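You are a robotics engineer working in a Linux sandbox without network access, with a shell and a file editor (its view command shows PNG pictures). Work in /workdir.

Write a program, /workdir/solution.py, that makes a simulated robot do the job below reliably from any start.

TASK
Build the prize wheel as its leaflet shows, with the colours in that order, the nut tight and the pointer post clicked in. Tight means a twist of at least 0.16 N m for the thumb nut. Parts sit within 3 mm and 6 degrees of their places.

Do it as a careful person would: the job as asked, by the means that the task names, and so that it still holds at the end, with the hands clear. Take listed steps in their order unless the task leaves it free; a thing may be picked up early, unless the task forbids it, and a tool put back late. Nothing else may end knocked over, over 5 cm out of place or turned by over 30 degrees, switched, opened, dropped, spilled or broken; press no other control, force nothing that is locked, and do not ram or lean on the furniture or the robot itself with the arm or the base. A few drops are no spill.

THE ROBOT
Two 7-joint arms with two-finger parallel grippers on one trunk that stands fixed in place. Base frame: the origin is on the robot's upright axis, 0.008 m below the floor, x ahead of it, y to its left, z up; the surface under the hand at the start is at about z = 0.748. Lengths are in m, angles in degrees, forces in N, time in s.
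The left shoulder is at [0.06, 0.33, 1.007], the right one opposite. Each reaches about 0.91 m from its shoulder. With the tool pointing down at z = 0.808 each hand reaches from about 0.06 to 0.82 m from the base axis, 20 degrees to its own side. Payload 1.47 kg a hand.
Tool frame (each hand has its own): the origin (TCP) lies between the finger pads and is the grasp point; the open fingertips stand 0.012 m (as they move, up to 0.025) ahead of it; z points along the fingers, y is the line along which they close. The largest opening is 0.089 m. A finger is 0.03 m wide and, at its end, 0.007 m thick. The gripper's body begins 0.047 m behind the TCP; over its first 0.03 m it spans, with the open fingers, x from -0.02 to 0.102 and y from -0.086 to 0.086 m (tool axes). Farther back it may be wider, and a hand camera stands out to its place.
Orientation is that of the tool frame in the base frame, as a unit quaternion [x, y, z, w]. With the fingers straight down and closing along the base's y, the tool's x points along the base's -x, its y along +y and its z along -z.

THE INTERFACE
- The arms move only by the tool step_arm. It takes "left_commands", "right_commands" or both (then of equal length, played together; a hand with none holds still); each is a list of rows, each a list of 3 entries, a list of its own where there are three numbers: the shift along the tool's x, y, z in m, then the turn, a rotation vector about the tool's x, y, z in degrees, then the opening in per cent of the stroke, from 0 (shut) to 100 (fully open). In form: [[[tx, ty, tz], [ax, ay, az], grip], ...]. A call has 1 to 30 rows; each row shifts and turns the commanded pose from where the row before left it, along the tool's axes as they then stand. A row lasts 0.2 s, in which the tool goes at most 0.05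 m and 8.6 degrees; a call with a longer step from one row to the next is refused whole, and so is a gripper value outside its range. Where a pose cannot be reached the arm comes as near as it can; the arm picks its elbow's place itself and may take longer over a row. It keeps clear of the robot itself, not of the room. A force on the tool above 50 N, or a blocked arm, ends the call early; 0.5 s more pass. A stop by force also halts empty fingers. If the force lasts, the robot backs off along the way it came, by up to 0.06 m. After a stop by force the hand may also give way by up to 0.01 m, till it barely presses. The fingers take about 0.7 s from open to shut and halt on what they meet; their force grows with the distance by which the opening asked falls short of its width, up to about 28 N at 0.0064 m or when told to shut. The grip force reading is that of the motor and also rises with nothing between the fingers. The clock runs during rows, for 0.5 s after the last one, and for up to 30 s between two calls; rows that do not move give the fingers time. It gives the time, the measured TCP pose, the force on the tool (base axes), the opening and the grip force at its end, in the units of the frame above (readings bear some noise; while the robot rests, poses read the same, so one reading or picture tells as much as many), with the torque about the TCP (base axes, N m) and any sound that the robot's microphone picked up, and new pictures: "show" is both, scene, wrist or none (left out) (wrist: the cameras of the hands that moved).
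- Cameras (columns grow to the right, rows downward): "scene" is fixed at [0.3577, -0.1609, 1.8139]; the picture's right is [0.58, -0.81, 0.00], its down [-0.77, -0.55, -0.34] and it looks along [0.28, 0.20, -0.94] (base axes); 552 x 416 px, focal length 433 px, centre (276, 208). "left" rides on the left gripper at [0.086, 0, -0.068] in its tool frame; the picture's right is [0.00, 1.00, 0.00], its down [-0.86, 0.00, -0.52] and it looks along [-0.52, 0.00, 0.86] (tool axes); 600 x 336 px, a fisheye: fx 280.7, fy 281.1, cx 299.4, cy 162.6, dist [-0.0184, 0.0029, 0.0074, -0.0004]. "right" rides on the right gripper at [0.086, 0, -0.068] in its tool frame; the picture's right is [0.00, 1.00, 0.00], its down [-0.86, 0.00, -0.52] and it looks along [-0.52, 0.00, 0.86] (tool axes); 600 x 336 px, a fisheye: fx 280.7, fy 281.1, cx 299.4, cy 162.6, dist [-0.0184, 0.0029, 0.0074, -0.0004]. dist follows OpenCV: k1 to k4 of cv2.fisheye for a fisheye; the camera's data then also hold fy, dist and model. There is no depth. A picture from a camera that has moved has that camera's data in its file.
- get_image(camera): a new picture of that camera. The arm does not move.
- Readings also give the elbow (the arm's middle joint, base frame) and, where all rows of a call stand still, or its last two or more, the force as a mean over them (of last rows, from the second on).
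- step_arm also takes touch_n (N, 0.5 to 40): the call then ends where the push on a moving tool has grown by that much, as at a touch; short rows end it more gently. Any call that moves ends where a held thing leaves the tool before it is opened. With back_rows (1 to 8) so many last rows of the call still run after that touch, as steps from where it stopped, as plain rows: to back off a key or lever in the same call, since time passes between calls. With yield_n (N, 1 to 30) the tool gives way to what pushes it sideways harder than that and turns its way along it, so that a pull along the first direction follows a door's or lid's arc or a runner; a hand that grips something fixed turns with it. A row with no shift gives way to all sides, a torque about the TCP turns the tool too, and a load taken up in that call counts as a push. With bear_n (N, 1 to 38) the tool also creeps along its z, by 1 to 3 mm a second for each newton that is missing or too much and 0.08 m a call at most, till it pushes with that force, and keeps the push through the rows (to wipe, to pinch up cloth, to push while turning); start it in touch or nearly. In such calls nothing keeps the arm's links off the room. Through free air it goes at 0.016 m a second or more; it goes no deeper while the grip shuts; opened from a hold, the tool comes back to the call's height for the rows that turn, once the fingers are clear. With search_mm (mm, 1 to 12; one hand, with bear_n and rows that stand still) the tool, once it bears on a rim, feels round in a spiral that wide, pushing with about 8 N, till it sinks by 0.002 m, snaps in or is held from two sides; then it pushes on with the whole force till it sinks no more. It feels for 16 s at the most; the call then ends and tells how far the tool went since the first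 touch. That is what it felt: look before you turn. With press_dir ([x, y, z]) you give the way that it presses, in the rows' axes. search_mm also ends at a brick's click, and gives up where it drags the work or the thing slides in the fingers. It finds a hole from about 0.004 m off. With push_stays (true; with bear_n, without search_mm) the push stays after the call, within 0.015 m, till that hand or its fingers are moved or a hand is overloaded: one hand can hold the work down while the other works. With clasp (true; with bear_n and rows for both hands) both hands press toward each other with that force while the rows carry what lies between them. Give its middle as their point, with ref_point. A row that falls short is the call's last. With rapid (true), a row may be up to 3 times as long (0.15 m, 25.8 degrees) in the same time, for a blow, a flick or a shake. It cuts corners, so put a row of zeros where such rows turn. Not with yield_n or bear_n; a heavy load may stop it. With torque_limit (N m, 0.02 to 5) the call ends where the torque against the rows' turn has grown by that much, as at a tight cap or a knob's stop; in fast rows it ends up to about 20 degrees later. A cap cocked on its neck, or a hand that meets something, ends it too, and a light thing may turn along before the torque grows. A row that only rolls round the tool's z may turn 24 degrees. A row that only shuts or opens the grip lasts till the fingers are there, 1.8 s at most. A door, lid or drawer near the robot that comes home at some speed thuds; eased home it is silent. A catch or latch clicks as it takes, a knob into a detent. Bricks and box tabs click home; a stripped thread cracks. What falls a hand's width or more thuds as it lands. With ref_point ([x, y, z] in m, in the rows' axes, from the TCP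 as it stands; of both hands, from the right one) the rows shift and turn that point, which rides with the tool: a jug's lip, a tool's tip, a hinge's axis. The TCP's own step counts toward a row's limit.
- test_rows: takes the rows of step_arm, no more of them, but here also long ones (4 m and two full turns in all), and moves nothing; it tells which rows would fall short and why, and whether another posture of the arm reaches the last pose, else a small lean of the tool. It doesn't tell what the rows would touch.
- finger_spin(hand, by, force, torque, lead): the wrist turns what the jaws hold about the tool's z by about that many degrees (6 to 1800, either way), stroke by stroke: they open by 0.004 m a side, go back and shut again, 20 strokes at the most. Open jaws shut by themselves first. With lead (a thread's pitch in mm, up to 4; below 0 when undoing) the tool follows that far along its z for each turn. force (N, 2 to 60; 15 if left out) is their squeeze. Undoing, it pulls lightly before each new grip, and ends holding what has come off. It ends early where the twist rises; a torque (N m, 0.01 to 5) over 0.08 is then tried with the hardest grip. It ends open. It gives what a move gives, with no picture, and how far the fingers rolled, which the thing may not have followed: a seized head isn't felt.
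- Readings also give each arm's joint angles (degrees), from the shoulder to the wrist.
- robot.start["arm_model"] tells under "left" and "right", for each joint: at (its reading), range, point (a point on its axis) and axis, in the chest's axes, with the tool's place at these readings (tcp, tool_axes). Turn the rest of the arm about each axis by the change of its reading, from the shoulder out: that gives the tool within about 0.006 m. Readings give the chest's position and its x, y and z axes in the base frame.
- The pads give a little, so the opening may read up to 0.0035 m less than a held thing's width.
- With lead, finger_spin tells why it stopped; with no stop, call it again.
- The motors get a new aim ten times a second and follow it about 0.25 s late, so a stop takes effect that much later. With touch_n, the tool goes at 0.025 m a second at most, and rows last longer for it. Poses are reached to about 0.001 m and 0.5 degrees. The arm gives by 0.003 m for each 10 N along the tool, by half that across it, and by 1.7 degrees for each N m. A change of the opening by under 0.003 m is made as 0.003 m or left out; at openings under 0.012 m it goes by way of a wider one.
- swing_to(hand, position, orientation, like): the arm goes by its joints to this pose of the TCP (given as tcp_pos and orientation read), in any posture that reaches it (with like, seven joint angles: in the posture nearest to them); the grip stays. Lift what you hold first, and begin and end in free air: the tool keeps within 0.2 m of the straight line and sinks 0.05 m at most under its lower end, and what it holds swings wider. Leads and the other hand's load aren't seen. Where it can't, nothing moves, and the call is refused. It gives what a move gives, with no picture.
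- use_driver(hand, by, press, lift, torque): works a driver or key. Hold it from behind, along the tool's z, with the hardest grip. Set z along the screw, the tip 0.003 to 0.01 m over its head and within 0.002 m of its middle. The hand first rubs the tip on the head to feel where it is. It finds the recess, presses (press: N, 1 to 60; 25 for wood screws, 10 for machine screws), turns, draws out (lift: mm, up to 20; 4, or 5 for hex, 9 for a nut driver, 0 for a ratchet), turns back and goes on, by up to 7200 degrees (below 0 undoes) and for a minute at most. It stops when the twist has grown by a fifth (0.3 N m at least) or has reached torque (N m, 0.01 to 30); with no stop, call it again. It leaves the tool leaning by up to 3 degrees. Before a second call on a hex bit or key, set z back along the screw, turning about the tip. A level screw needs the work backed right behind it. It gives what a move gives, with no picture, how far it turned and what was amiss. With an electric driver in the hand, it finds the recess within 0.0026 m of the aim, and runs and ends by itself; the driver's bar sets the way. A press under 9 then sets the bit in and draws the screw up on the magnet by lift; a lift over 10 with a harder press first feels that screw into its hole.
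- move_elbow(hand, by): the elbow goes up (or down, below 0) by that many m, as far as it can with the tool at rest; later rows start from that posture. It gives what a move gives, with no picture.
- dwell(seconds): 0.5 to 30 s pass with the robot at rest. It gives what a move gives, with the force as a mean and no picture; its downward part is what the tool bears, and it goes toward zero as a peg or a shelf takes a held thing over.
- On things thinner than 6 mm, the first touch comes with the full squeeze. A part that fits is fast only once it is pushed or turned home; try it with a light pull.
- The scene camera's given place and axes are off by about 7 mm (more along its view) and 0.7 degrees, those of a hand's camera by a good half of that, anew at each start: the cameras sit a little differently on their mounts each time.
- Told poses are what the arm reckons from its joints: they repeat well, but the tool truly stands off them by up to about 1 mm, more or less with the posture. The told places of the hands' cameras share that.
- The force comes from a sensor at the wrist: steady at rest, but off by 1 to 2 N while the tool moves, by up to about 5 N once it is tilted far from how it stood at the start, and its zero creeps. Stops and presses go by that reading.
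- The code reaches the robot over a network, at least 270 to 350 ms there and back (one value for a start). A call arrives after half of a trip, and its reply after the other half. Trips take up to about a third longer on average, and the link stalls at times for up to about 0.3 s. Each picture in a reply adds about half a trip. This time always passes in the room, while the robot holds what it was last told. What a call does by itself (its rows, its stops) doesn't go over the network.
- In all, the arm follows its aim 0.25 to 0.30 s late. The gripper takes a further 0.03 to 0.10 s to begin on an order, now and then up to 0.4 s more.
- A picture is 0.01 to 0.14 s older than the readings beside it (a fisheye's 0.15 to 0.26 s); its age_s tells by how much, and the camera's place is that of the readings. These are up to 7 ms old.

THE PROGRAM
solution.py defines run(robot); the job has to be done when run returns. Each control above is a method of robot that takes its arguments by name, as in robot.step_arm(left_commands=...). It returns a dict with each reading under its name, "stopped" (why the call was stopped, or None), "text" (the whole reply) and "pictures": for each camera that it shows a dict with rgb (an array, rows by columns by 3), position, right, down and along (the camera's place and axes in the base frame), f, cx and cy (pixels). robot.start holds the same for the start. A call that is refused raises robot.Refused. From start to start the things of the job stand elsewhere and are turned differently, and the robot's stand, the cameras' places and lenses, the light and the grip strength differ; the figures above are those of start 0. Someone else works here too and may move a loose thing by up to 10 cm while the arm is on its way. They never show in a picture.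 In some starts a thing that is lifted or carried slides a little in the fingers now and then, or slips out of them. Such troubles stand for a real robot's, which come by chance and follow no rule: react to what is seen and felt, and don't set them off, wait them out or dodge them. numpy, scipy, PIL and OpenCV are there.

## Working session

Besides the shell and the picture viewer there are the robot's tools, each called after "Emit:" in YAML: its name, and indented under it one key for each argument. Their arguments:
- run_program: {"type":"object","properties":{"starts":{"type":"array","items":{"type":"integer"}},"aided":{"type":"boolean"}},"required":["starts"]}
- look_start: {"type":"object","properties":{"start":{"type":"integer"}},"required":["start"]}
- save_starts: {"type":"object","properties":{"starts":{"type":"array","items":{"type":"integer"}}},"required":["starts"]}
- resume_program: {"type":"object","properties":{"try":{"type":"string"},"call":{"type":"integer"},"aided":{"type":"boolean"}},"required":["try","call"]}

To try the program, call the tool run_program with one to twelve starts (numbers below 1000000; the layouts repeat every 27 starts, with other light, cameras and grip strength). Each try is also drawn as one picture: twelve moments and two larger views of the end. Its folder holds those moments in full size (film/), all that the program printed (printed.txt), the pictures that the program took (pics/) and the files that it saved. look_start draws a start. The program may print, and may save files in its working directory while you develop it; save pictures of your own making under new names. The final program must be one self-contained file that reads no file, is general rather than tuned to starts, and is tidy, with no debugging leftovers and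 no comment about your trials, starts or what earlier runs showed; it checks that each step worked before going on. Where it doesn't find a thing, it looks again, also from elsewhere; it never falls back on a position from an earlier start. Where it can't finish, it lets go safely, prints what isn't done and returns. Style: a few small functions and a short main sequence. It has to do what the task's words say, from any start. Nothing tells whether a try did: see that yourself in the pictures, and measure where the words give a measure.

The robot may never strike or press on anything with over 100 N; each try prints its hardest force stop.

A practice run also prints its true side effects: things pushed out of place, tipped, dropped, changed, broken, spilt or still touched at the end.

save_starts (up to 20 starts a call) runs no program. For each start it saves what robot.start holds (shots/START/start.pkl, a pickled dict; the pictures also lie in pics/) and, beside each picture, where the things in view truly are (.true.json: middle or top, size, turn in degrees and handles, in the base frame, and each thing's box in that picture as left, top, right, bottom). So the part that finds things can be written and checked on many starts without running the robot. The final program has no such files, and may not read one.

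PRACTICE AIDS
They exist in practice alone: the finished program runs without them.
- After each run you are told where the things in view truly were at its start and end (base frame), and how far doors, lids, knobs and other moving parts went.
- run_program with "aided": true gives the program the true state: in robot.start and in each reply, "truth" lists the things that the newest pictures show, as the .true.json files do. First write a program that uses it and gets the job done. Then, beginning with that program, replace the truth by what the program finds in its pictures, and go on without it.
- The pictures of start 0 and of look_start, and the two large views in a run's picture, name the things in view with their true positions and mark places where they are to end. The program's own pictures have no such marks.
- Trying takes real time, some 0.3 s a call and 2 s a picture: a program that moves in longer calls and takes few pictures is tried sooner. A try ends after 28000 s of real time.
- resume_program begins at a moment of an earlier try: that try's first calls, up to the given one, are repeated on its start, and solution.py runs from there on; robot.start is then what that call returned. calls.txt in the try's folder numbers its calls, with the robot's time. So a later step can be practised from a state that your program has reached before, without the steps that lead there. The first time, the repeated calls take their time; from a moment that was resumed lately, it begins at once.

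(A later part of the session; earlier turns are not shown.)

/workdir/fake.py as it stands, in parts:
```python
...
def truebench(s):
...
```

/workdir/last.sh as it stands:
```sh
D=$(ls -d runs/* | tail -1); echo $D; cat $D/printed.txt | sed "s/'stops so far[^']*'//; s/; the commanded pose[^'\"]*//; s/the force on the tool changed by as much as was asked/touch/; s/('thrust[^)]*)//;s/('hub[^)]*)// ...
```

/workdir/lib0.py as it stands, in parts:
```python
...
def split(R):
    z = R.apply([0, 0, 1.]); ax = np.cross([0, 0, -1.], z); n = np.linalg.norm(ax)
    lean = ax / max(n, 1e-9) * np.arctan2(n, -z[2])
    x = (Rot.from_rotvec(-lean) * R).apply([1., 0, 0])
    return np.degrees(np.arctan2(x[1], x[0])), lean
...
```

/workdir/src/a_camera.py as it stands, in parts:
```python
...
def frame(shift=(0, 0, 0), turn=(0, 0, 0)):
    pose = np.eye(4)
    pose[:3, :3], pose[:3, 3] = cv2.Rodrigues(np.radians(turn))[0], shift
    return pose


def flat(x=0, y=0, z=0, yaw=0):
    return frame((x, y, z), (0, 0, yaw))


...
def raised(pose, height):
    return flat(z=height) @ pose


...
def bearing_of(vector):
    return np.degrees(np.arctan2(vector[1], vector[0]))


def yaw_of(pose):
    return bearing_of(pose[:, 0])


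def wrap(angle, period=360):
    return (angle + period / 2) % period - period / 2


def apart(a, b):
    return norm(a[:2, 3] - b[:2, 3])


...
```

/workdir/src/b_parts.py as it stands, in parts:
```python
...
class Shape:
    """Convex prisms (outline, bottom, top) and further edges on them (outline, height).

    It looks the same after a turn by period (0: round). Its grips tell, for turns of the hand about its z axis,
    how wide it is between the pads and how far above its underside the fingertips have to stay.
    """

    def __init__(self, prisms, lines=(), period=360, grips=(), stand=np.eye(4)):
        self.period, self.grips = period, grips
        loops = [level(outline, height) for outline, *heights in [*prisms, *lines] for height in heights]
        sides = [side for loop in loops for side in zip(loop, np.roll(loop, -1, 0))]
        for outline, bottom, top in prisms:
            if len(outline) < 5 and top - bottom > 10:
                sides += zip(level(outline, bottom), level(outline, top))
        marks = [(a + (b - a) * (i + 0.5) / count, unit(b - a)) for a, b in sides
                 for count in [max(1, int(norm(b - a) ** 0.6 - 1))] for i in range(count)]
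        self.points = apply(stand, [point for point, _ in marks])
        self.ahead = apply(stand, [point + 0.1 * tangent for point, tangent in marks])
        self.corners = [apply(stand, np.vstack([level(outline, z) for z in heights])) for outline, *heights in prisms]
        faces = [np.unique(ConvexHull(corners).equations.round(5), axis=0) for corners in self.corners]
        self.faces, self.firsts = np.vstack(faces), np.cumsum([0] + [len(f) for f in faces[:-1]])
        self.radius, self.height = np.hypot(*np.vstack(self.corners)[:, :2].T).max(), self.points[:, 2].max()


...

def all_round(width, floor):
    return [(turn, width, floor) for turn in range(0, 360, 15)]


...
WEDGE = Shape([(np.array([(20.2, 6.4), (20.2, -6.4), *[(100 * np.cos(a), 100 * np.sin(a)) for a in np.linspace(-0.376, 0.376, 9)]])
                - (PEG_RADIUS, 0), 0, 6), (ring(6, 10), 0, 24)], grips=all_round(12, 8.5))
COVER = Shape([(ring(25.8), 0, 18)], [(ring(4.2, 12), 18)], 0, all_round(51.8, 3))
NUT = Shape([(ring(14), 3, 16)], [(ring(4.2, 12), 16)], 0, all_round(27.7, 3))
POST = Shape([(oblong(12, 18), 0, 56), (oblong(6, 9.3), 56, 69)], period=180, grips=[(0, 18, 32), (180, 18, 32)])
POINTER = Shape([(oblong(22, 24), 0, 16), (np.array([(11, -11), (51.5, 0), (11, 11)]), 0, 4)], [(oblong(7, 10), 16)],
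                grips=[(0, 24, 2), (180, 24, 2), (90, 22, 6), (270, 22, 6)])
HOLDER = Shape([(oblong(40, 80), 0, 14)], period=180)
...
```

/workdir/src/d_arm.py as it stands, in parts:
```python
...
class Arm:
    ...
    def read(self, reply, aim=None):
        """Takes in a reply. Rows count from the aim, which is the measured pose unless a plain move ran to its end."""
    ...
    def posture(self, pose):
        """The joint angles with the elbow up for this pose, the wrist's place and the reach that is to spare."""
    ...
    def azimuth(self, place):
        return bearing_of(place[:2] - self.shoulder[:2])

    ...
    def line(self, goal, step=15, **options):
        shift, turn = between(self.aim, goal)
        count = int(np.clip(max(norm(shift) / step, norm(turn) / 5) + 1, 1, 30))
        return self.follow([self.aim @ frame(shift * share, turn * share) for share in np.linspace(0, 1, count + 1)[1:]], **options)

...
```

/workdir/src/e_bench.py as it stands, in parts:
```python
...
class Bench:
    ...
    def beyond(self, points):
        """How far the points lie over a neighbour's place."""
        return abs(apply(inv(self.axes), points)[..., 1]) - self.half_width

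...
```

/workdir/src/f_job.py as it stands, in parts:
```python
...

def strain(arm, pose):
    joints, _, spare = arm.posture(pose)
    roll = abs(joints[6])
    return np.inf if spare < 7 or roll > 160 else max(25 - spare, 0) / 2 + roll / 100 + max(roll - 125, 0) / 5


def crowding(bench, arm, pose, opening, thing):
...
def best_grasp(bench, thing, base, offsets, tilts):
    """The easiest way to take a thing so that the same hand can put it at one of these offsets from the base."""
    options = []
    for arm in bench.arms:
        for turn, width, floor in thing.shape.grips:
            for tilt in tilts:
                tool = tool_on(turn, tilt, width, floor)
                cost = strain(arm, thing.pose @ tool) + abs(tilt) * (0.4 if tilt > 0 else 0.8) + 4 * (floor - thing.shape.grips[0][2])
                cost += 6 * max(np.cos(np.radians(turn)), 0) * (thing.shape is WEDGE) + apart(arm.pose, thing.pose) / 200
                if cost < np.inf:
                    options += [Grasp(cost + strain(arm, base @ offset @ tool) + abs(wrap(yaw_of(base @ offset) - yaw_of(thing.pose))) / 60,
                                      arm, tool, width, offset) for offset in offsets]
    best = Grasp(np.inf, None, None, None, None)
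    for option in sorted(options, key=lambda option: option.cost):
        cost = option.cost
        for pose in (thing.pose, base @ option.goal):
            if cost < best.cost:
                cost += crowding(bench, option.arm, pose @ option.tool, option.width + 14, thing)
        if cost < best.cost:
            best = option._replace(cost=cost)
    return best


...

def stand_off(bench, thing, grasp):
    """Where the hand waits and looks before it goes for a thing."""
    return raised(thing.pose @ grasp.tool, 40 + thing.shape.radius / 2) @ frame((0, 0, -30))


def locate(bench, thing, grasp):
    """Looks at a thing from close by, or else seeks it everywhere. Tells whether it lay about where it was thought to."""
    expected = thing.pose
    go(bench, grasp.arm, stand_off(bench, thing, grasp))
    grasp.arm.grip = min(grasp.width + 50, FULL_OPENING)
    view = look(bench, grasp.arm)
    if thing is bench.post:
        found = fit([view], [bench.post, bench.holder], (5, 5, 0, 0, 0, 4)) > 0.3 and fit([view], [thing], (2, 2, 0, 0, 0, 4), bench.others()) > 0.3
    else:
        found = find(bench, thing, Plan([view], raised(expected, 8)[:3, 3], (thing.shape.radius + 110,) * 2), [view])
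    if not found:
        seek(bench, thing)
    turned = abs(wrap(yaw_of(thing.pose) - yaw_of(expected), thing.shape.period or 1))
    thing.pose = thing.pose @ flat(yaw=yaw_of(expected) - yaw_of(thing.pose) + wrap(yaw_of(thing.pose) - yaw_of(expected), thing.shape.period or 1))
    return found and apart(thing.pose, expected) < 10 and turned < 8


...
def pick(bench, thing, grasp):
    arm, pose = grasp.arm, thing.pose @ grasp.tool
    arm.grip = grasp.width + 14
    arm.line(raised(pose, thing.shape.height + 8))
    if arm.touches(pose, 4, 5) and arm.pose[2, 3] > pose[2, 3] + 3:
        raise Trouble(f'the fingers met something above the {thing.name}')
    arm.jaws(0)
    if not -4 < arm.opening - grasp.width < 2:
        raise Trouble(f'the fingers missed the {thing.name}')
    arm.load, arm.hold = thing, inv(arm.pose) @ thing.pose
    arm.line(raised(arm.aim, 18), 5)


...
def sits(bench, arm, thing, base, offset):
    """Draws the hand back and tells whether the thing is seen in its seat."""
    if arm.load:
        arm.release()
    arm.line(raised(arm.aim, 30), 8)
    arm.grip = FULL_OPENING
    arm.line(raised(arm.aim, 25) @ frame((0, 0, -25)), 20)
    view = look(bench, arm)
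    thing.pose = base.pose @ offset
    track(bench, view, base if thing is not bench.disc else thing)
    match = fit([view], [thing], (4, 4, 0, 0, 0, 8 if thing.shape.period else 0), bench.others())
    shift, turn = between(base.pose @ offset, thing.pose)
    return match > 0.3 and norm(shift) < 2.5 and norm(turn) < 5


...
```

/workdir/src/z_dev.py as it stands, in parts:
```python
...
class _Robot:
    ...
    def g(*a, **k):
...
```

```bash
            opts = {k: v for k, v in kw.items() if k not in ('hand', 'left_commands', 'right_commands', 'position', 'orientation', 'like', 'press_dir')}
            try: r = getattr(s.r, name)(**kw)
            except s.Refused as e:
                LOG('   #', _D['n'], name, hand, 'REFUSED', e, kw); raise
            if r.get('truth'): _D['truth'] = r['truth']
            if 'time_s' not in r: return r
            ex = [l[:150] for l in r['text'].split('\n') if l and not l.startswith(('left_', 'right_', 'chest', 'time_s', 'picture', 'truth')) and 'joints allow' not in l]
            LOG('   #', _D['n'], r['time_s'], name[:5], hand[0], len(kw.get(hand + '_commands', [])) or '', opts or '', np.array(r[hand + '_tcp_pos']) * 1000, 'F', r[hand + '_ft_force'], 'Tz', r[hand + '_wrist_torque'][2], 'w', round(r[hand + '_grip_width'] * 1000, 1),
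                np.int32(r[hand + '_joint angles']) if name == 'swing_to' else '', ex or '')
            if any('heard' in l for l in ex): print('#', _D['n'], [l for l in ex if 'heard' in l])
            return r
        return call
def _true(thing):
    best = None
    for t in _D['truth']:
        n = t['name']
        if not all(w in n for w in thing.name.split()) or (thing.name == 'pointer' and 'post' in n): continue
        c = np.array(t['centre']) * 1000; p = flat(c[0], c[1], t['foot_top_z'][0] * 1000, t['yaw'] + 90)
        p = p @ (flat(-30.3) if 'foot' in n else flat(28.8) if 'wedge' in n else flat(yaw=180) @ flat(-20.3) if n == 'red pointer' else flat())
        if best is None or apart(p, thing.pose) < best[0]: best = apart(p, thing.pose), p, t
    if best is None: return ''
    return f"err {(thing.pose - best[1])[:3, 3]} {wrap(yaw_of(thing.pose) - yaw_of(best[1]), thing.shape.period or .01):.1f} tilt {best[2]['tilt']}"
_fit = fit
def fit(views, things, spread, others=(), pivot=None, **kw):
    p0 = things[0].pose; pv = p0 if pivot is None else pivot
    q = _fit(views, things, spread, others, pivot, **kw)
    LOG('  fit', things[0].name, len(things), round(q, 2), *between(pv, things[0].pose @ inv(p0) @ pv), 'at', things[0].pose[:3, 3], round(yaw_of(things[0].pose), 1), _true(things[0]) if len(views) == 1 else '', views[0].mount.round(2).tolist() if kw else '')
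    if len(views) == 1:
        v = views[0]; key = _D['n']
        if key not in _D['img']:
            img = ((v.lens['rgb'][..., ::-1] / 255.) ** .75 * 255).astype(np.uint8); img[v.clear == 0] = img[v.clear == 0] * (1, .7, .7)
            _D['img'] = {key: cv2.resize(img, None, fx=2, fy=2, interpolation=cv2.INTER_CUBIC)}; col = (255, 0, 255)
        else: col = (255, 255, 0)
        img = _D['img'][key]
        for u in (v.project(visible_edges(v, things, others)[0]) + .5) * 2 - .5: cv2.circle(img, (int(round(u[0])), int(round(u[1]))), 1, col, -1)
        cv2.imwrite(f'fit_{key:03d}.jpg', img[::-1, ::-1][:, 200:1000])
    return q
_best_place = Plan.best_place
def _bp(self, shape, colour, *a):
    r = _best_place(self, shape, colour, *a); LOG('  place', colour, round(shape.radius), round(float(r[0]), 2), np.array(r[1:])); return r
Plan.best_place = _bp
def _wrap(name):
    f = globals()[name]
    def g(*a, **k):
        what = ' '.join(x.name if isinstance(x, Thing) else x.hand for x in a if isinstance(x, (Thing, Arm)))
        t = time.process_time(); LOG('>', name, what)
        if isinstance(a[0], Bench): _D['bench'] = a[0]
        if name == 'assemble': _save(a[0])
        try: r = f(*a, **k)
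        except Trouble as e:
            if not getattr(e, 'said', 0): e.said = 1; LOG('! TROUBLE', name, what, e); print('#', _D['n'], 'trouble in', name, what, '-', str(e)[:120])
            raise
        if isinstance(r, Grasp): LOG('<', name, what, round(r.cost, 1), r.arm and (r.arm.hand, round(bearing_of(r.tool[:, 1]) + 90), round(bearing_of((-r.tool[2, 2], r.tool[2, 0])))), 'cpu', round(time.process_time() - t, 1))
        elif isinstance(r, (bool, np.bool_, float, str)) or name == 'read_leaflet': LOG('<', name, what, r)
        return r
    globals()[name] = g
def _save(b):
    pickle.dump(dict(top=b.top, axes=b.axes, hw=b.half_width, poses=[t.pose for t in b.things], built=[b.things.index(t) for t in b.built],
                     arms=[(a.mount, a.bias, a.table_tone) for a in b.arms]), open(f"state_{_D['n']:03d}.pkl", 'wb'))
for _n in 'survey feel_table calibrate read_leaflet assemble fetch best_grasp locate seek pick set_down bring slide_on lay_in screw_on click_in sits'.split(): _wrap(_n)
_check_hold = check_hold
def check_hold(bench, view, grasp):
    thing = grasp.arm.load; p = thing.pose
    pads = thing.pose @ flat(z=grasp.tool[2, 3] - 12, yaw=bearing_of(grasp.tool[:, 1]) + 90)
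    q = _fit([view], [thing], (6, 2, 6, 0, 10, 10 if thing.shape.period else 0), pivot=pads)
    LOG('  free', thing.name, round(q, 2), *between(pads, thing.pose @ inv(p) @ pads), 'hold', grasp.arm.hold[:3, 3]); thing.pose = p
    return _check_hold(bench, view, grasp)
_run = run
def run(robot):
    try: _run(_Robot(robot))
    except Exception: LOG(traceback.format_exc()); print(traceback.format_exc()[-700:])
    print('calls', _D['n'], 'cpu', round(time.process_time()))
E
cat > mk.sh <<'E'
#!/bin/bash
cd /workdir; cat src/[a-y]_*.py > solution.py; [ "$1" = final ] || cat src/z_dev.py >> solution.py; python -c "import ast;ast.parse(open('/workdir/solution.py').read())"; wc -l solution.py
E
chmod +x mk.sh; ./mk.sh
cat > fake.py <<'E'
# planner test on true layouts, no simulator
from dv import *
class FR:
    class Refused(Exception): pass
    def __init__(s,st): s.start=st; s.st=dict(st); s.n=0
    def swing_to(s,hand,position,orientation,like):
        s.n+=1; s.st[hand+'_tcp_pos']=position; s.st[hand+'_orientation']=orientation; s.st[hand+'_joint angles']=like; return dict(s.st)
def truebench(s):
    st=pickle.load(open(f'/workdir/shots/{s}/start.pkl','rb')); b=Bench(FR(st)); al={}
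    for f in glob.glob(f'/workdir/shots/{s}/**/*.true.json',recursive=True):
        d=json.load(open(f)); d=d if isinstance(d,list) else d.get('things',d)
        for t in d: al[(t['name'],tuple(t.get('centre',())))]=t
    al=list(al.values()) if s not in S10 else alltruth(s)
    for t in al:
        if t['name'] not in KIND: continue
        sh,c=KIND[t['name']]
        th=[x for x in b.things if x.shape is globals()[sh] and x.colour==c and x.pose is None]
        if th: th[0].pose=truepose(t)
    b.top=b.others()[0].pose[2,3]
    if b.holder.pose is not None:
        b.post.pose=b.holder.pose; b.holder.pose=raised(b.post.pose,-4)
        h=flat(*b.holder.pose[:3,3],wrap(yaw_of(b.holder.pose),180)); b.axes=h@flat(y=-238+405); b.half_width=405
    return b
E
cat > t.py <<'E'
from fake import *
for s in S10:
    b=truebench(s); out=[]; t0=time.time()
    for a in b.arms[::-1]: park(b,a)
    F=b.foot
    jobs=[(b.bearing,flat(z=16),54),(b.disc,flat(z=26),44)]+[(w,flat(yaw=45*k)@flat(89,z=31),6) for k,w in enumerate(b.wedges)]+[(b.cover,flat(z=39),31),(b.nut,flat(z=57.5),12),(b.post,flat(125.7,z=8),15),(b.pointer,flat(125.7,z=64,yaw=180),13)]
    T=(0,10,20,30,40,50,-10)
    for th,off,entry in jobs:
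      try:
        for i in range(3):
            g=best_grasp(b,th,F.pose,alike(th,off),[0] if th is b.nut else T); goal=None
            if g.cost>35 and th is not b.post:
                place=flat(*b.free_spot(th.shape.radius+25,th)); r=best_grasp(b,th,place,[flat(yaw=y) for y in range(0,360,45)],T)
                if r.cost+12<g.cost: g=r; goal=place@g.goal
            out.append(f"{th.name[:3]}{'*' if goal is not None else ''}:{g.cost:.0f}")
            a=g.arm; out[-1]+=a.hand[0]+str(round(bearing_of((-g.tool[2,2],g.tool[2,0]))))
            go(b,a,stand_off(b,th,g)); a.swing(th.pose@g.tool); a.robot.st[a.hand+'_grip_width']=g.width/1000; a.load,a.hold=th,inv(g.tool); a.swing(raised(a.pose,18))
            end=F.pose@g.goal if goal is None else goal
            travel(b,a,raised(end@g.tool,22+(entry if goal is None else 0))); a.swing(end@g.tool); a.load=None; a.robot.st[a.hand+'_grip_width']=.0888; a.swing(raised(a.pose,55)@frame((0,0,-25)))
            if goal is None: break
      except Exception as e: out.append(repr(e)); a.load=None
    print(s,b.arms[0].robot.n,round(time.time()-t0),*out)
E
python t.py
```

```text
1036 solution.py
2 188 2 bea:19r30 dis:2r0 red:23l30 yel:9r0 gre:10l0 blu:8l0 red:9l0 yel:9r0 gre:21r10 blu*:26l40 blu:9r0 cov:16l20 nut*:2l0 nut:10r0 pos:5r10 poi:30r-10 Trouble('the right arm has no clear way')
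4 170 2 bea:14r20 dis:2r0 red:12r0 yel:16r0 gre:14l10 blu:7l0 red:10r0 yel:12r10 gre:8r0 blu:25r30 cov:29l40 nut:11r0 pos:5r10 poi:10r10Traceback (most recent call last):
  File "/workdir/t.py", line 16, in <module>
    a=g.arm; out[-1]+=a.hand[0]+str(round(bearing_of((-g.tool[2,2],g.tool[2,0]))))
                      ^^^^^^
AttributeError: 'NoneType' object has no attribute 'hand'

During handling of the above exception, another exception occurred:

Traceback (most recent call last):
  File "/workdir/t.py", line 21, in <module>
    except Exception as e: out.append(repr(e)); a.load=None
                                                ^^^^^^
AttributeError: 'NoneType' object has no attribute 'load' and no __dict__ for setting new attributes
```

```bash
cd /workdir && wc -l src/*.py && cp t.py plan_test.py && cat > t.py <<'E'
from fake import *
for s in range(27):
    b=truebench(s); p=b.pointer.pose
    if p is None: print(s,None); continue
    a=b.arms[0]; print(s,p[:2,3],'dist',round(norm(p[:2,3]-a.shoulder[:2])),'blade rel',round(wrap(yaw_of(p)-a.azimuth(p[:3,3]))),'to tape',-b.beyond(p[:3,3]).round(), 'missing',[t.name for t in b.things if t.pose is None].__len__(), 'far wedge',max([round(min(norm(w.pose[:2,3]-a.shoulder[:2]) for a in b.arms)) for w in b.wedges+[b.cover,b.nut,b.bearing] if w.pose is not None]))
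E
python t.py
```

```text
  119 src/a_camera.py
   81 src/b_parts.py
  144 src/c_vision.py
  102 src/d_arm.py
  242 src/e_bench.py
  261 src/f_job.py
   87 src/z_dev.py
 1036 total
0 [ 735.6  -340.18] dist 676 blade rel -111 to tape 81.0 missing 1 far wedge 821
1 [ 764.94 -436.08] dist 713 blade rel 119 to tape 41.0 missing 1 far wedge 805
2 [ 728.49 -387.4 ] dist 671 blade rel -11 to tape 65.0 missing 0 far wedge 842
3 [ 710.27 -246.95] dist 655 blade rel 104 to tape 66.0 missing 1 far wedge 804
4 [ 695.23 -345.78] dist 635 blade rel -84 to tape 192.0 missing 0 far wedge 842
5 [ 720.47 -200.85] dist 673 blade rel -108 to tape 162.0 missing 0 far wedge 719
6 [ 825.93 -305.69] dist 766 blade rel 111 to tape 81.0 missing 1 far wedge 740
7 [ 906.95 -232.55] dist 852 blade rel 43 to tape 99.0 missing 0 far wedge 726
8 [ 719.21 -353.22] dist 660 blade rel 145 to tape 117.0 missing 1 far wedge 747
9 [ 757.69 -335.27] dist 698 blade rel 18 to tape 34.0 missing 1 far wedge 738
10 [ 738.09 -305.3 ] dist 679 blade rel -78 to tape 140.0 missing 0 far wedge 793
11 [ 756.26 -321.46] dist 696 blade rel -115 to tape 71.0 missing 1 far wedge 763
12 [ 884.57 -187.22] dist 837 blade rel -113 to tape 64.0 missing 0 far wedge 849
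13 [ 775.4  -320.82] dist 715 blade rel 67 to tape 51.0 missing 1 far wedge 777
14 [ 763.61 -398.81] dist 707 blade rel -103 to tape 113.0 missing 0 far wedge 810
15 [ 701.43 -361.78] dist 642 blade rel 80 to tape 72.0 missing 0 far wedge 802
16 [ 891.6  -211.82] dist 840 blade rel 104 to tape 69.0 missing 1 far wedge 742
17 [ 689.42 -283.6 ] dist 631 blade rel -69 to tape 142.0 missing 1 far wedge 735
18 [ 879.61 -301.81] dist 820 blade rel -111 to tape 41.0 missing 0 far wedge 711
19 [ 733.39 -376.81] dist 675 blade rel -67 to tape 99.0 missing 1 far wedge 805
20 [ 805.78 -277.14] dist 748 blade rel -82 to tape 9.0 missing 1 far wedge 792
21 [ 776.93 -335.58] dist 717 blade rel -126 to tape 97.0 missing 1 far wedge 824
22 [ 921.23 -364.22] dist 862 blade rel 87 to tape -6.0 missing 0 far wedge 740
23 [ 740.25 -366.58] dist 681 blade rel -173 to tape 42.0 missing 1 far wedge 764
24 [ 896.77 -338.78] dist 837 blade rel -94 to tape 135.0 missing 1 far wedge 782
25 [ 646.43 -336.22] dist 586 blade rel -76 to tape 174.0 missing 0 far wedge 833
26 [ 792.76 -369.22] dist 734 blade rel 125 to tape 24.0 missing 1 far wedge 730
```

```bash
cd /workdir && cat > ed.py <<'E'
def sub(p,a,b,n=1):
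    p='/workdir/src/'+p if '/' not in p else p
    s=open(p).read(); assert s.count(a)>=1,(p,a); assert n==0 or s.count(a)==n,(p,a,s.count(a)); open(p,'w').write(s.replace(a,b))
def fn(p,name,new,indent=''):
    import re
    p='/workdir/src/'+p; s=open(p).read(); a=s.index(indent+'def '+name+'('); 
    m=re.search(r'\n\n\n' if not indent else r'\n\n(?=    def |\n)|\n\Z',s[a:]); b=a+m.start() if m else len(s)-1
    open(p,'w').write(s[:a]+new.strip('\n')+s[b:])
E
python - <<'E'
from ed import *
sub('b_parts.py','''def all_round(width, floor):
    return [(turn, width, floor) for turn in range(0, 360, 15)]
''','''def all_round(width, floor, blind=0):
    """Grips on a round shank; blind is the drawback of having the camera on the side of the x axis."""
    return [(turn, width, floor, blind * max(np.cos(np.radians(turn)), 0)) for turn in range(0, 360, 15)]


def by_faces(turn, width, floor, drawback=0, skews=(0,)):
    return [(turn + side + skew, width, floor, drawback + abs(skew) * 1.5) for side in (0, 180) for skew in skews]
''')
sub('b_parts.py','grips=all_round(12, 8.5)','grips=all_round(12, 8.5, 6)')
sub('b_parts.py','grips=[(0, 18, 32), (180, 18, 32)]','grips=by_faces(0, 18, 32)')
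sub('b_parts.py','grips=[(0, 24, 2), (180, 24, 2), (90, 22, 6), (270, 22, 6)]','grips=by_faces(0, 24, 2, 0, (0, -12, 12, -24, 24)) + by_faces(90, 22, 6, 15, (0, -12, 12, -24, 24))')
sub('b_parts.py','how wide it is between the pads and how far above its underside the fingertips have to stay.','its width between the pads, how far above its underside the fingertips stay, and what speaks against that grip.')
sub('f_job.py','for turn, width, floor in thing.shape.grips','for turn, width, floor, drawback in thing.shape.grips')
sub('f_job.py',''' + 4 * (floor - thing.shape.grips[0][2])
                cost += 6 * max(np.cos(np.radians(turn)), 0) * (thing.shape is WEDGE) + apart(arm.pose, thing.pose) / 200
''','''
                cost += drawback + apart(arm.pose, thing.pose) / 200
''')
fn('f_job.py','strain','''
def strain(arm, pose):
    joints, _, spare = arm.posture(pose)
    roll, spare = abs(joints[6]), min(spare, arm.posture(stand_off(pose))[2] + 2)
    return np.inf if spare < 7 or roll > 160 else max(25 - spare, 0) / 2 + roll / 100 + max(roll - 125, 0) / 5
''')
s=open('src/f_job.py').read(); a=s.index('def stand_off'); b=s.index('def locate'); s=s[:a]+s[b:]
s=s.replace('def strain(','''def stand_off(pose, height=60):
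    """Where the hand waits and looks, before and after it is at that pose."""
    return raised(pose, height) @ frame((0, 0, -25))


def strain(''').replace('stand_off(bench, thing, grasp))','stand_off(thing.pose @ grasp.tool, 110 if thing is bench.disc else 60))')
s=s.replace("arm.line(raised(arm.aim, 25) @ frame((0, 0, -25)), 20)","arm.line(stand_off(arm.aim, 30), 20)")
s=s.replace("""    arm.load, arm.hold = thing, inv""","""    if thing.shape in (POST, POINTER):
        thing.pose = thing.pose @ flat(yaw=wrap(bearing_of(arm.pose[:, 1]) - yaw_of(thing.pose), 90))
    arm.load, arm.hold = thing, inv""")
open('src/f_job.py','w').write(s)
sub('./plan_test.py','stand_off(b,th,g)','stand_off(th.pose@g.tool)')
sub('./plan_test.py','a.load=None\n    print','[setattr(a,"load",None) for a in b.arms]\n    print')
sub('./fake.py','-238+405','-270+420'); sub('./fake.py','half_width=405','half_width=420')
E
python plan_test.py; ./mk.sh
```

```text
2 203 3 bea:19r30 dis:2r0 red:23l30 yel:11l10 gre:10l0 blu:8l0 red:9l0 yel:9r0 gre:22r10 blu*:26l40 blu:9r0 cov:16l20 nut*:2l0 nut:10r0 pos:5r10 poi*:2r0 poi:18r10
4 170 2 bea:14r20 dis:2r0 red:15r0 yel:16r0 gre:14l10 blu:8l0 red:10r0 yel:12r10 gre:8r0 blu:25r30 cov:29l40 nut:11r0 pos:5r10 poi:10r10
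7 163 3 bea:10l10 dis:2r0 red:6l0 yel:9l0 gre:9l0 blu:7l0 red:6l0 yel:13l0 gre:7l0 blu:9l0 cov:7l0 nut:9l0 pos:12r20 poi:80r50
10 176 2 bea:14l20 dis:2r0 red:22l20 yel:15r0 gre:22l-10 blu:8l0 red:19l30 yel:10l0 gre:14r10 blu:6r0 cov:13l10 nut:18l0 pos:7r10 poi:10r10
12 169 3 bea:8l0 dis:2l0 red:10l0 yel:6l0 gre:8l0 blu:5l0 red:8l0 yel:7l0 gre:7l0 blu:11l0 cov:31l50 nut:9l0 pos:14l30 poi*:39r40 poi:13l10
14 187 2 bea:18r30 dis:2r0 red:11r0 yel:11r0 gre:22l30 blu:8l0 red:27r30 yel:16l10 gre:9r0 blu:27r40 cov:20l30 nut*:11l20 nut:10r0 pos:5r10 poi:11r10
15 181 4 bea:6l0 dis:2r0 red:6r0 yel:7l0 gre:10l0 blu:7l0 red:9l0 yel:55l-10 gre:10r0 blu:19l20 cov:6l0 nut*:16l30 nut:8l0 pos:7r10 poi:10r10
18 186 3 bea:5l0 dis:2r0 red:20l20 yel:11l0 gre:10l0 blu:5l0 red:9l0 yel*:12l-10 yel:5l0 gre:18l10 blu:20l20 cov:10l10 nut:9l0 pos:12r20 poi*:34r40 poi:14r20
22 165 3 bea:6r0 dis:2r0 red:19l20 yel:11l10 gre:7l0 blu:6l0 red:9l0 yel:7l0 gre:11r0 blu:25l20 cov:10l10 nut:15l0 pos:13r20 poi:76r50
25 181 3 bea:10l10 dis:1r0 red:9r0 yel:9r0 gre:9l0 blu:6l0 red:15r10 yel:7r0 gre:6r0 blu:21r30 cov:11l10 nut*:19l40 nut:10r0 pos:5r10 poi:8r0
1043 solution.py
```

Emit:
run_program:
  starts: [2]
  aided: true

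```text
start 2: the program ran to its end; ended at 1127 s after 574 calls; force stops 0; side effects: none; picture: runs/012_start2/film.png
truly, at the start (base frame, m): spindle foot middle [0.662, -0.101, 0.782], turned -92.0 degrees; thrust bearing middle [0.771, 0.002, 0.752], turned 87.0 degrees; ribbed disc middle [0.515, -0.326, 0.761], turned 104.0 degrees; red prize wedge middle [0.674, 0.18, 0.76], turned -77.0 degrees; yellow prize wedge middle [0.459, -0.083, 0.76], turned -73.0 degrees; blue prize wedge middle [0.519, 0.082, 0.76], turned -105.0 degrees; green prize wedge middle [0.694, 0.342, 0.76], turned 166.0 degrees; red prize wedge middle [0.64, 0.078, 0.76], turned -97.0 degrees; yellow prize wedge middle [0.399, 0.209, 0.76], turned -145.0 degrees; blue prize wedge middle [0.891, 0.237, 0.76], turned -18.0 degrees; green prize wedge middle [0.563, 0.184, 0.76], turned -9.0 degrees; hub cover middle [0.786, 0.067, 0.756], turned 89.0 degrees; red pointer middle [0.748, -0.393, 0.755], turned 74.0 degrees; thumb nut middle [0.607, 0.296, 0.755], turned 160.0 degrees; pointer post middle [0.762, -0.215, 0.786], turned -92.0 degrees; yellow plug middle [0.453, 0.564, 0.754], turned 178.0 degrees
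truly, at the end (base frame, m): spindle foot middle [0.662, -0.101, 0.782], turned -92.0 degrees; ribbed disc middle [0.632, -0.099, 0.787], turned 91.0 degrees; red prize wedge middle [0.572, -0.1, 0.791], turned 91.0 degrees; yellow prize wedge middle [0.674, -0.056, 0.791], turned -44.0 degrees; blue prize wedge middle [0.631, -0.038, 0.791], turned 1.0 degrees; green prize wedge middle [0.675, -0.141, 0.791], turned -134.0 degrees; red prize wedge middle [0.693, -0.098, 0.791], turned -89.0 degrees; yellow prize wedge middle [0.589, -0.143, 0.791], turned 136.0 degrees; blue prize wedge middle [0.633, -0.16, 0.791], turned -179.0 degrees; green prize wedge middle [0.588, -0.057, 0.791], turned 45.0 degrees; hub cover middle [0.632, -0.1, 0.795], turned 90.0 degrees; red pointer middle [0.748, -0.393, 0.755], turned 74.0 degrees; thumb nut middle [0.607, 0.296, 0.755], turned 160.0 degrees; pointer post middle [0.762, -0.215, 0.786], turned -92.0 degrees; lane divider middle [0.619, -0.51, 0.779], turned -92.0 degrees; lane divider middle [0.617, -0.553, 0.779], turned -92.0 degrees
# 574 trouble in fetch nut disc - the nut could not be taken
Not done: the nut could not be taken
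calls 574 cpu 131
```

```bash
cd /workdir && L=runs/012_start2/log.txt; grep -v "^   #" $L | sed -n '/assemble nut/,$p' | head -24 | cut -c1-170; echo; grep -v "^   #" $L | grep -E "free|calib|feel|fit foot|leaflet" | cut -c1-190
```

```text
> assemble nut disc
> fetch nut disc
> best_grasp nut
< best_grasp nut inf None cpu 0.0
> best_grasp nut
< best_grasp nut 2.3 ('left', -30, 0) cpu 0.2
> locate nut
  place black 14 0.33 [611.8 292.4   0. ]
> seek nut
  place white 230 0.44 [914. -80.  -2.]
  fit leaflet 1 0.74 [ 8.3 -0.5  0. ] [ 0.   0.  -0.4] at [922.3 -80.8 747.9] -2.4  
  place wood 45 0.79 [ 762. -214.    0.]
  fit holder 1 0.83 [-0.3 -0.2  0. ] [ 0.   0.  -2.2] at [ 761.7 -214.2  747.9] -2.2  
  place red 52 0.9 [ 728. -388.  348.]
  fit pointer 1 0.72 [0.1 0.6 0. ] [ 0.  0. -4.] at [ 728.3 -387.4  747.9] -16.0  
  place black 14 0.53 [608. 296.   0.]
  place white 230 0.43 [916. -82.  -2.]
  fit leaflet 1 0.73 [6.4 1.5 0. ] [ 0.   0.  -0.4] at [922.4 -80.7 747.9] -2.4  
  place wood 45 0.78 [ 762. -216.    0.]
  fit holder 1 0.76 [-0.1  1.5  0. ] [ 0.   0.  -2.2] at [ 761.9 -214.5  747.9] -2.2  
  place red 52 0.87 [ 728. -388.  348.]
  fit pointer 1 0.71 [0.1 0.7 0. ] [ 0.   0.  -3.8] at [ 728.3 -387.4  747.9] -15.8  
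  place black 14 0.73 [606. 298.   0.]
  fit nut 1 0.76 [-0.2 -1.6  0. ] [0. 0. 0.] at [605.8 296.4 747.9] 0.0  

  fit foot 1 0.73 [0.1 1.6 0. ] [ 0.   0.  -2.1] at [632.1 -98.4 745. ] -2.1  
  fit leaflet 1 0.61 [7.5 1.1 0. ] [ 0.   0.  -0.5] at [923.5 -79.1 745. ] -2.5  
> feel_table right
< feel_table right 747.9058184895893
> calibrate right
  fit foot 1 0.73 [-0.2 -0.8  0. ] [ 0.   0.  -0.2] at [631.8 -99.2 747.9] -2.3  [1.8, 1.66, 1.17, 0.19, -0.27, -0.09]
> feel_table left
< feel_table left 747.8058184895893
> calibrate left
  fit foot 1 0.74 [ 0.8 -0.2  0. ] [ 0.   0.  -0.2] at [632.6 -99.4 747.9] -2.5  [1.73, -3.77, -1.27, -0.39, 0.16, 0.04]
  fit leaflet 1 0.74 [ 6.6 -2.6  0. ] [ 0.   0.  -0.4] at [922.5 -80.9 747.9] -2.4  
> read_leaflet 
< read_leaflet  ['red', 'yellow', 'blue', 'green', 'red', 'yellow', 'blue', 'green']
  free bearing 0.78 [ 0.1 -0.6 -2.3] [-0.   6.4 -0. ] hold [-13.5  -0.2  26.9]
  fit foot 1 0.76 [ 0.1 -0.4  0. ] [0.  0.  0.2] at [631.8 -99.6 747.9] -2.3 err [0.1 0.3 0.9] -0.3 tilt 0 
  fit foot 1 0.77 [-0.1  0.   0. ] [0.  0.  0.1] at [631.7 -99.6 747.9] -2.3 err [0.  0.4 0.9] -0.3 tilt 0 
  free disc 0.61 [ 0.7 -0.3  1.2] [-0.   0.2  1.8] hold [-0.2 -0.1 35.7]
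  free red wedge 0.56 [ 0.9 -0.7  0.5] [ 0.   2.7 -0.9] hold [-7.2 -0.3 35.7]
  free yellow wedge 0.74 [ 0.7 -0.5  1.9] [0.  0.  0.4] hold [-7.1 -0.  34.4]
  free blue wedge 0.75 [ 1.5 -0.4  1.1] [-0.  -0.1 -0.2] hold [-0.4  0.  33.7]
  free green wedge 0.76 [ 0.4 -0.2  1.1] [ 0.  -1.1  0.1] hold [ 0.4  0.3 32.6]
  free red wedge 0.75 [ 1.5 -0.4  1.5] [ 0.   0.2 -0.3] hold [ 0.3 -0.1 33.1]
  free yellow wedge 0.74 [ 0.8 -0.6  1.4] [ 0.  -1.1 -0.3] hold [ 0.4 -0.3 33. ]
  free blue wedge 0.65 [ 0.7 -0.7  2. ] [ 0.  -0.4  0. ] hold [-0.4 -0.4 32.8]
  free green wedge 0.62 [0.5 0.  1.9] [-0.  -0.1  0.1] hold [ 0.1  0.5 32.6]
  free cover 0.7 [ 0.3 -0.6  0.4] [ 0. -1. -0.] hold [-11.5  -0.4  26.6]
  fit leaflet 1 0.74 [ 8.3 -0.5  0. ] [ 0.   0.  -0.4] at [922.3 -80.8 747.9] -2.4  
  fit leaflet 1 0.73 [6.4 1.5 0. ] [ 0.   0.  -0.4] at [922.4 -80.7 747.9] -2.4  
  fit leaflet 1 0.75 [ 8.4 -0.5  0. ] [ 0.   0.  -0.4] at [922.3 -80.8 747.9] -2.4  
  fit leaflet 1 0.72 [6.4 1.7 0. ] [ 0.   0.  -0.4] at [922.5 -80.5 747.9] -2.4  
  fit leaflet 1 0.74 [ 8.4 -0.6  0. ] [ 0.   0.  -0.4] at [922.4 -80.9 747.9] -2.4  
  fit leaflet 1 0.71 [6.5 1.5 0. ] [ 0.   0.  -0.4] at [922.5 -80.7 747.9] -2.4  
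  fit leaflet 1 0.75 [ 8.4 -0.6  0. ] [ 0.   0.  -0.4] at [922.4 -80.9 747.9] -2.4  
  fit leaflet 1 0.72 [8.2 1.7 0. ] [ 0.   0.  -0.4] at [922.3 -80.6 747.9] -2.4  
  fit leaflet 1 0.73 [8.3 1.4 0. ] [ 0.   0.  -0.4] at [922.4 -80.9 747.9] -2.4  
  fit leaflet 1 0.68 [8.3 1.6 0. ] [ 0.   0.  -0.3] at [922.3 -80.7 747.9] -2.3  
  fit leaflet 1 0.75 [ 8.5 -0.5  0. ] [ 0.   0.  -0.4] at [922.5 -80.8 747.9] -2.4  
  fit leaflet 1 0.72 [8.3 1.7 0. ] [ 0.   0.  -0.4] at [922.3 -80.6 747.9] -2.4  
```

```bash
cd /workdir && L=runs/012_start2/log.txt; sed -n '/assemble bearing/,/assemble yellow/p' $L | grep -v "swing\|^> \|place" | head -64 | cut -c1-200 | sed 's/the commanded pose.*//; s/the force on the tool changed by as much as was asked/TOUCH/'
```

```text
< best_grasp bearing 16.8 ('right', 60, 30) cpu 0.2
   # 69 174.5 step_ r 2 {'show': 'wrist'} [763.5  -9.3 859.5] F [0.3, -0.5, 0.7] Tz 0.02 w 88.7  
  fit bearing 1 0.88 [-1.6  0.5  0. ] [0. 0. 0.] at [771.1   1.8 747.9] 0.0 err [ 0.1 -0.2  0.9] -0.0 tilt 0 
< locate bearing True
   # 70 176.6 step_ r 5  [769.9   0.4 795.8] F [0.4, -0.3, 1.1] Tz 0.01 w 53.6  
   # 71 178.4 step_ r 5 {'touch_n': 5} [770.1   0.2 777.5] F [0.1, -0.2, 1.0] Tz -0.01 w 53.6  
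   # 72 180.4 step_ r 1  [770.4   0.2 778. ] F [0.2, 0.0, 3.0] Tz 0.01 w 36.7  
   # 73 182.1 step_ r 4  [769.6  -0.4 794.9] F [0.5, -0.5, 0.3] Tz 0.03 w 36.7  
< fetch bearing foot 16.8 ('right', 60, 30) cpu 0.3
   # 77 189.2 step_ r 2 {'show': 'wrist'} [ 631.2 -100.6  869.7] F [0.4, -0.4, 0.0] Tz 0.02 w 36.7  
  free bearing 0.78 [ 0.1 -0.6 -2.3] [-0.   6.4 -0. ] hold [-13.5  -0.2  26.9]
  fit bearing 1 0.66 [-0.3 -0.7 -0. ] [ 0. -0.  0.] at [632.3 -99.5 839.6] -2.6 err [ 0.3 -0.5  0.6] -0.0 tilt 1 
  fit foot 1 0.76 [ 0.1 -0.4  0. ] [0.  0.  0.2] at [631.8 -99.6 747.9] -2.3 err [0.1 0.3 0.9] -0.3 tilt 0 
   # 78 190.8 step_ r 3  [ 631.1 -100.6  853.2] F [0.9, -0.7, 0.0] Tz 0.05 w 36.7  
   # 79 193.9 step_ r 30 {'touch_n': 3} [ 631.2 -100.6  836.1] F [0.4, -0.5, 0.8] Tz 0.03 w 36.7  ["stopped in row 11 (right hand): TOUCH; the commanded
   # 80 202.5 step_ r 3 {'bear_n': 4, 'search_mm': 3} [ 630.8 -100.9  793.9] F [0.6, -0.3, 1.3] Tz 0.02 w 36.7  ['the right tool went since the first touch: [-0.0005, -0.0006, -0.0419]', 'stopped in r
   # 81 203.8 step_ r 1  [ 630.7 -100.9  793.8] F [0.4, -0.5, 0.8] Tz 0.03 w 49.1  
   # 82 205.5 step_ r 4  [ 630.4 -100.5  824. ] F [0.3, -0.5, 0.9] Tz 0.01 w 49.1  
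   # 83 207.1 step_ r 3  [ 624.1 -111.8  875.5] F [0.2, -0.3, 0.7] Tz 0.01 w 88.7  
   # 84 208.3 step_ r 2 {'show': 'wrist'} [ 624.1 -111.7  875.3] F [0.2, -0.3, 0.7] Tz 0.01 w 88.7  
  fit foot 1 0.77 [-0.1  0.   0. ] [0.  0.  0.1] at [631.7 -99.6 747.9] -2.3 err [0.  0.4 0.9] -0.3 tilt 0 
  fit bearing 1 0.95 [ 0.  -0.2  0. ] [ 0.  0. -0.] at [631.8 -99.9 763.9] -2.3 err [-0.2  0.1 -0.1] -0.0 tilt 0 
< sits right bearing foot True
< best_grasp disc 1.8 ('right', -60, 0) cpu 0.2
   # 87 215.2 step_ r 2 {'show': 'wrist'} [ 514.9 -325.7  918.7] F [0.1, -0.4, 0.0] Tz -0.01 w 81.9  
  fit disc 1 0.51 [0.3 0.8 0. ] [0.  0.  4.2] at [ 513.5 -325.7  747.9] 46.2 err [-1.5  0.3  0.9] -12.8 tilt 0 
< locate disc False
< best_grasp disc 0.3 ('right', -45, 0) cpu 0.2
   # 89 218.0 step_ r 2 {'show': 'wrist'} [ 513.5 -325.6  918.6] F [-0.1, -0.2, -0.1] Tz -0.01 w 81.9  
  fit disc 1 0.6 [0.5 1.  0. ] [ 0.   0.  14.9] at [ 514.3 -325.5  747.9] 56.9 err [-0.7  0.5  0.9] -2.1 tilt 0 
< locate disc False
< best_grasp disc 0.6 ('right', -45, 0) cpu 0.2
   # 91 221.0 step_ r 2 {'show': 'wrist'} [ 514.3 -325.2  918.9] F [-0.2, -0.3, 0.0] Tz -0.01 w 81.9  
  fit disc 1 0.59 [-0.1  1.5  0. ] [ 0.   0.  14.8] at [ 514.3 -325.4  747.9] 56.8 err [-0.7  0.6  0.9] -2.2 tilt 0 
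< locate disc True
   # 92 223.6 step_ r 7  [ 514.5 -325.6  818.7] F [-0.3, -0.2, 0.2] Tz -0.01 w 46.1  
   # 93 226.3 step_ r 9 {'touch_n': 5} [ 514.6 -325.4  783.4] F [-0.1, -0.3, 0.0] Tz -0.01 w 46.1  
   # 94 227.5 step_ r 1  [ 514.5 -325.4  783.6] F [-0.6, -0.2, 0.1] Tz -0.04 w 32.0  
   # 95 229.2 step_ r 4  [ 514.1 -325.3  802.2] F [0.0, -0.1, -2.6] Tz -0.01 w 32.0  
< fetch disc foot 0.6 ('right', -45, 0) cpu 1.2
   # 100 235.8 step_ r 2 {'show': 'wrist'} [632.3 -99.6 875.6] F [-0.2, -0.2, -2.4] Tz -0.02 w 32.0  
  free disc 0.61 [ 0.7 -0.3  1.2] [-0.   0.2  1.8] hold [-0.2 -0.1 35.7]
  fit disc 1 0.44 [-0.7  1.6  0. ] [-0.   0.   1.4] at [631.4 -97.9 839.9] 44.3 err [-1.6  2.1  0.9] -0.7 tilt 0 
   # 101 237.7 step_ r 3  [ 632.5 -101.3  858.4] F [-0.1, -0.1, -2.6] Tz -0.01 w 32.0  
   # 102 239.6 step_ r 26 {'touch_n': 3} [ 633.3 -101.3  853.6] F [0.0, -0.1, -2.0] Tz 0.0 w 32.0  ["stopped in row 5 (right hand): TOUCH; the commanded
   # 103 248.5 step_ r 3 {'bear_n': 4, 'search_mm': 3} [631.8 -99.2 809.5] F [0.1, 0.1, -1.3] Tz 0.0 w 32.0  ['the right tool went since the first touch: [-0.0016, 0.0021, -0.0439]', 'stopped in row 3
   # 104 249.8 step_ r 1  [631.8 -99.1 809.6] F [-0.2, -0.1, 0.2] Tz -0.01 w 43.5  
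   # 105 251.5 step_ r 4  [631.9 -98.6 839.6] F [0.0, -0.1, -0.1] Tz -0.02 w 43.5  
   # 106 252.9 step_ r 3  [632.1 -99.  894.6] F [-0.2, 0.0, 0.0] Tz -0.02 w 88.7  
   # 107 254.2 step_ r 2 {'show': 'wrist'} [632.2 -98.8 894.4] F [-0.1, 0.0, 0.0] Tz -0.02 w 88.7  
  fit disc 1 0.57 [-1.4  0.5  0. ] [ 0.   0.  -0.4] at [630.3 -99.  773.9] -2.7 err [-1.7 -0.  -0.1] -0.7 tilt 0 
  fit disc 1 0.54 [ 0.7 -0.   0. ] [0.  0.  0.9] at [631.1 -99.1 773.9] -1.8 err [-0.9 -0.1 -0.1] 0.2 tilt 0 
< sits right disc foot True
< best_grasp red wedge 10.9 ('right', 75, 10) cpu 0.1
   # 109 258.5 step_ r 2 {'show': 'wrist'} [666.9  72.  867.7] F [0.1, -0.2, 0.3] Tz -0.01 w 62.1  
  fit red wedge 1 0.74 [-0.1 -2.   0. ] [ 0.   0.  -0.6] at [669.2  74.2 747.9] -6.6 err [ 0.6 -0.3  0.9] 0.4 tilt 0 
< locate red wedge True
   # 110 260.7 step_ r 4  [669.2  75.2 815.9] F [-0.2, 0.0, 0.2] Tz -0.02 w 26.0  
   # 111 263.2 step_ r 8 {'touch_n': 5} [669.6  75.2 784. ] F [-0.1, 0.0, 0.3] Tz -0.01 w 26.0  
   # 112 264.4 step_ r 1  [669.7  74.9 784.3] F [-0.1, -0.3, 0.5] Tz 0.0 w 12.1  
   # 113 266.1 step_ r 4  [669.9  74.7 801.9] F [0.0, 0.0, 0.1] Tz -0.01 w 12.1  
< fetch red wedge disc 10.9 ('right', 75, 10) cpu 0.5
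   # 118 272.2 step_ r 2 {'show': 'wrist'} [ 720.7 -101.2  843.1] F [0.1, -0.3, 0.3] Tz -0.02 w 12.1  
  free red wedge 0.56 [ 0.9 -0.7  0.5] [ 0.   2.7 -0.9] hold [-7.2 -0.3 35.7]
```

```bash
cd /workdir && R=runs/012_start2; grep -A3 "locate nut" $R/log.txt | grep -m1 "#"; N=$(sed -n '/locate nut/,$p' $R/log.txt | grep -m1 wrist | awk '{print $2}'); echo $N; cat > tl.py <<'E'
import sys,cv2,numpy as np
# tl.py cols scale files
cols,sc=int(sys.argv[1]),float(sys.argv[2]); ims=[]
for f in sys.argv[3:]:
    im=cv2.imread(f)
    if im.shape[:2]==(336,600): im=cv2.resize(im[::-1,::-1][:,100:500],None,fx=2,fy=2,interpolation=cv2.INTER_CUBIC)
    if sc!=1: im=cv2.resize(im,None,fx=sc,fy=sc,interpolation=cv2.INTER_AREA)
    cv2.putText(im,f.split('/')[1]+' '+f.split('/')[-1][:-4],(3,14),0,0.5,(0,255,255),1); ims.append(im)
h=max(i.shape[0] for i in ims);w=max(i.shape[1] for i in ims)
ims=[cv2.copyMakeBorder(i,0,h-i.shape[0],0,w-i.shape[1],0) for i in ims]
while len(ims)%cols: ims.append(ims[0]*0)
cv2.imwrite('v/a.png',np.vstack([np.hstack(ims[i:i+cols]) for i in range(0,len(ims),cols)]))
E
ls $R/pics | grep png | sed -n '60,64p' | tr '\n' ' '; grep -c wrist $R/log.txt; K=$(grep wrist $R/log.txt | grep -n " # $N " | cut -d: -f1); F=$(ls $R/pics/*.png | grep -v /000 | sort -V | sed -n ${K}p); echo $F; python tl.py 2 1 $R/fit_091.jpg $R/fit_100.jpg $R/fit_118.jpg $F
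```

```text
   # 329 653.4 swing l   [616.8  98.6 879.5] F [-0.1, -0.2, -0.1] Tz -0.02 w 88.7 [ 21  23   1 103   0  43  -7] 
331
383_right.png 385_right.png 390_left.png 392_left.png 394_left.png 132
runs/012_start2/pics/374_left.png
```

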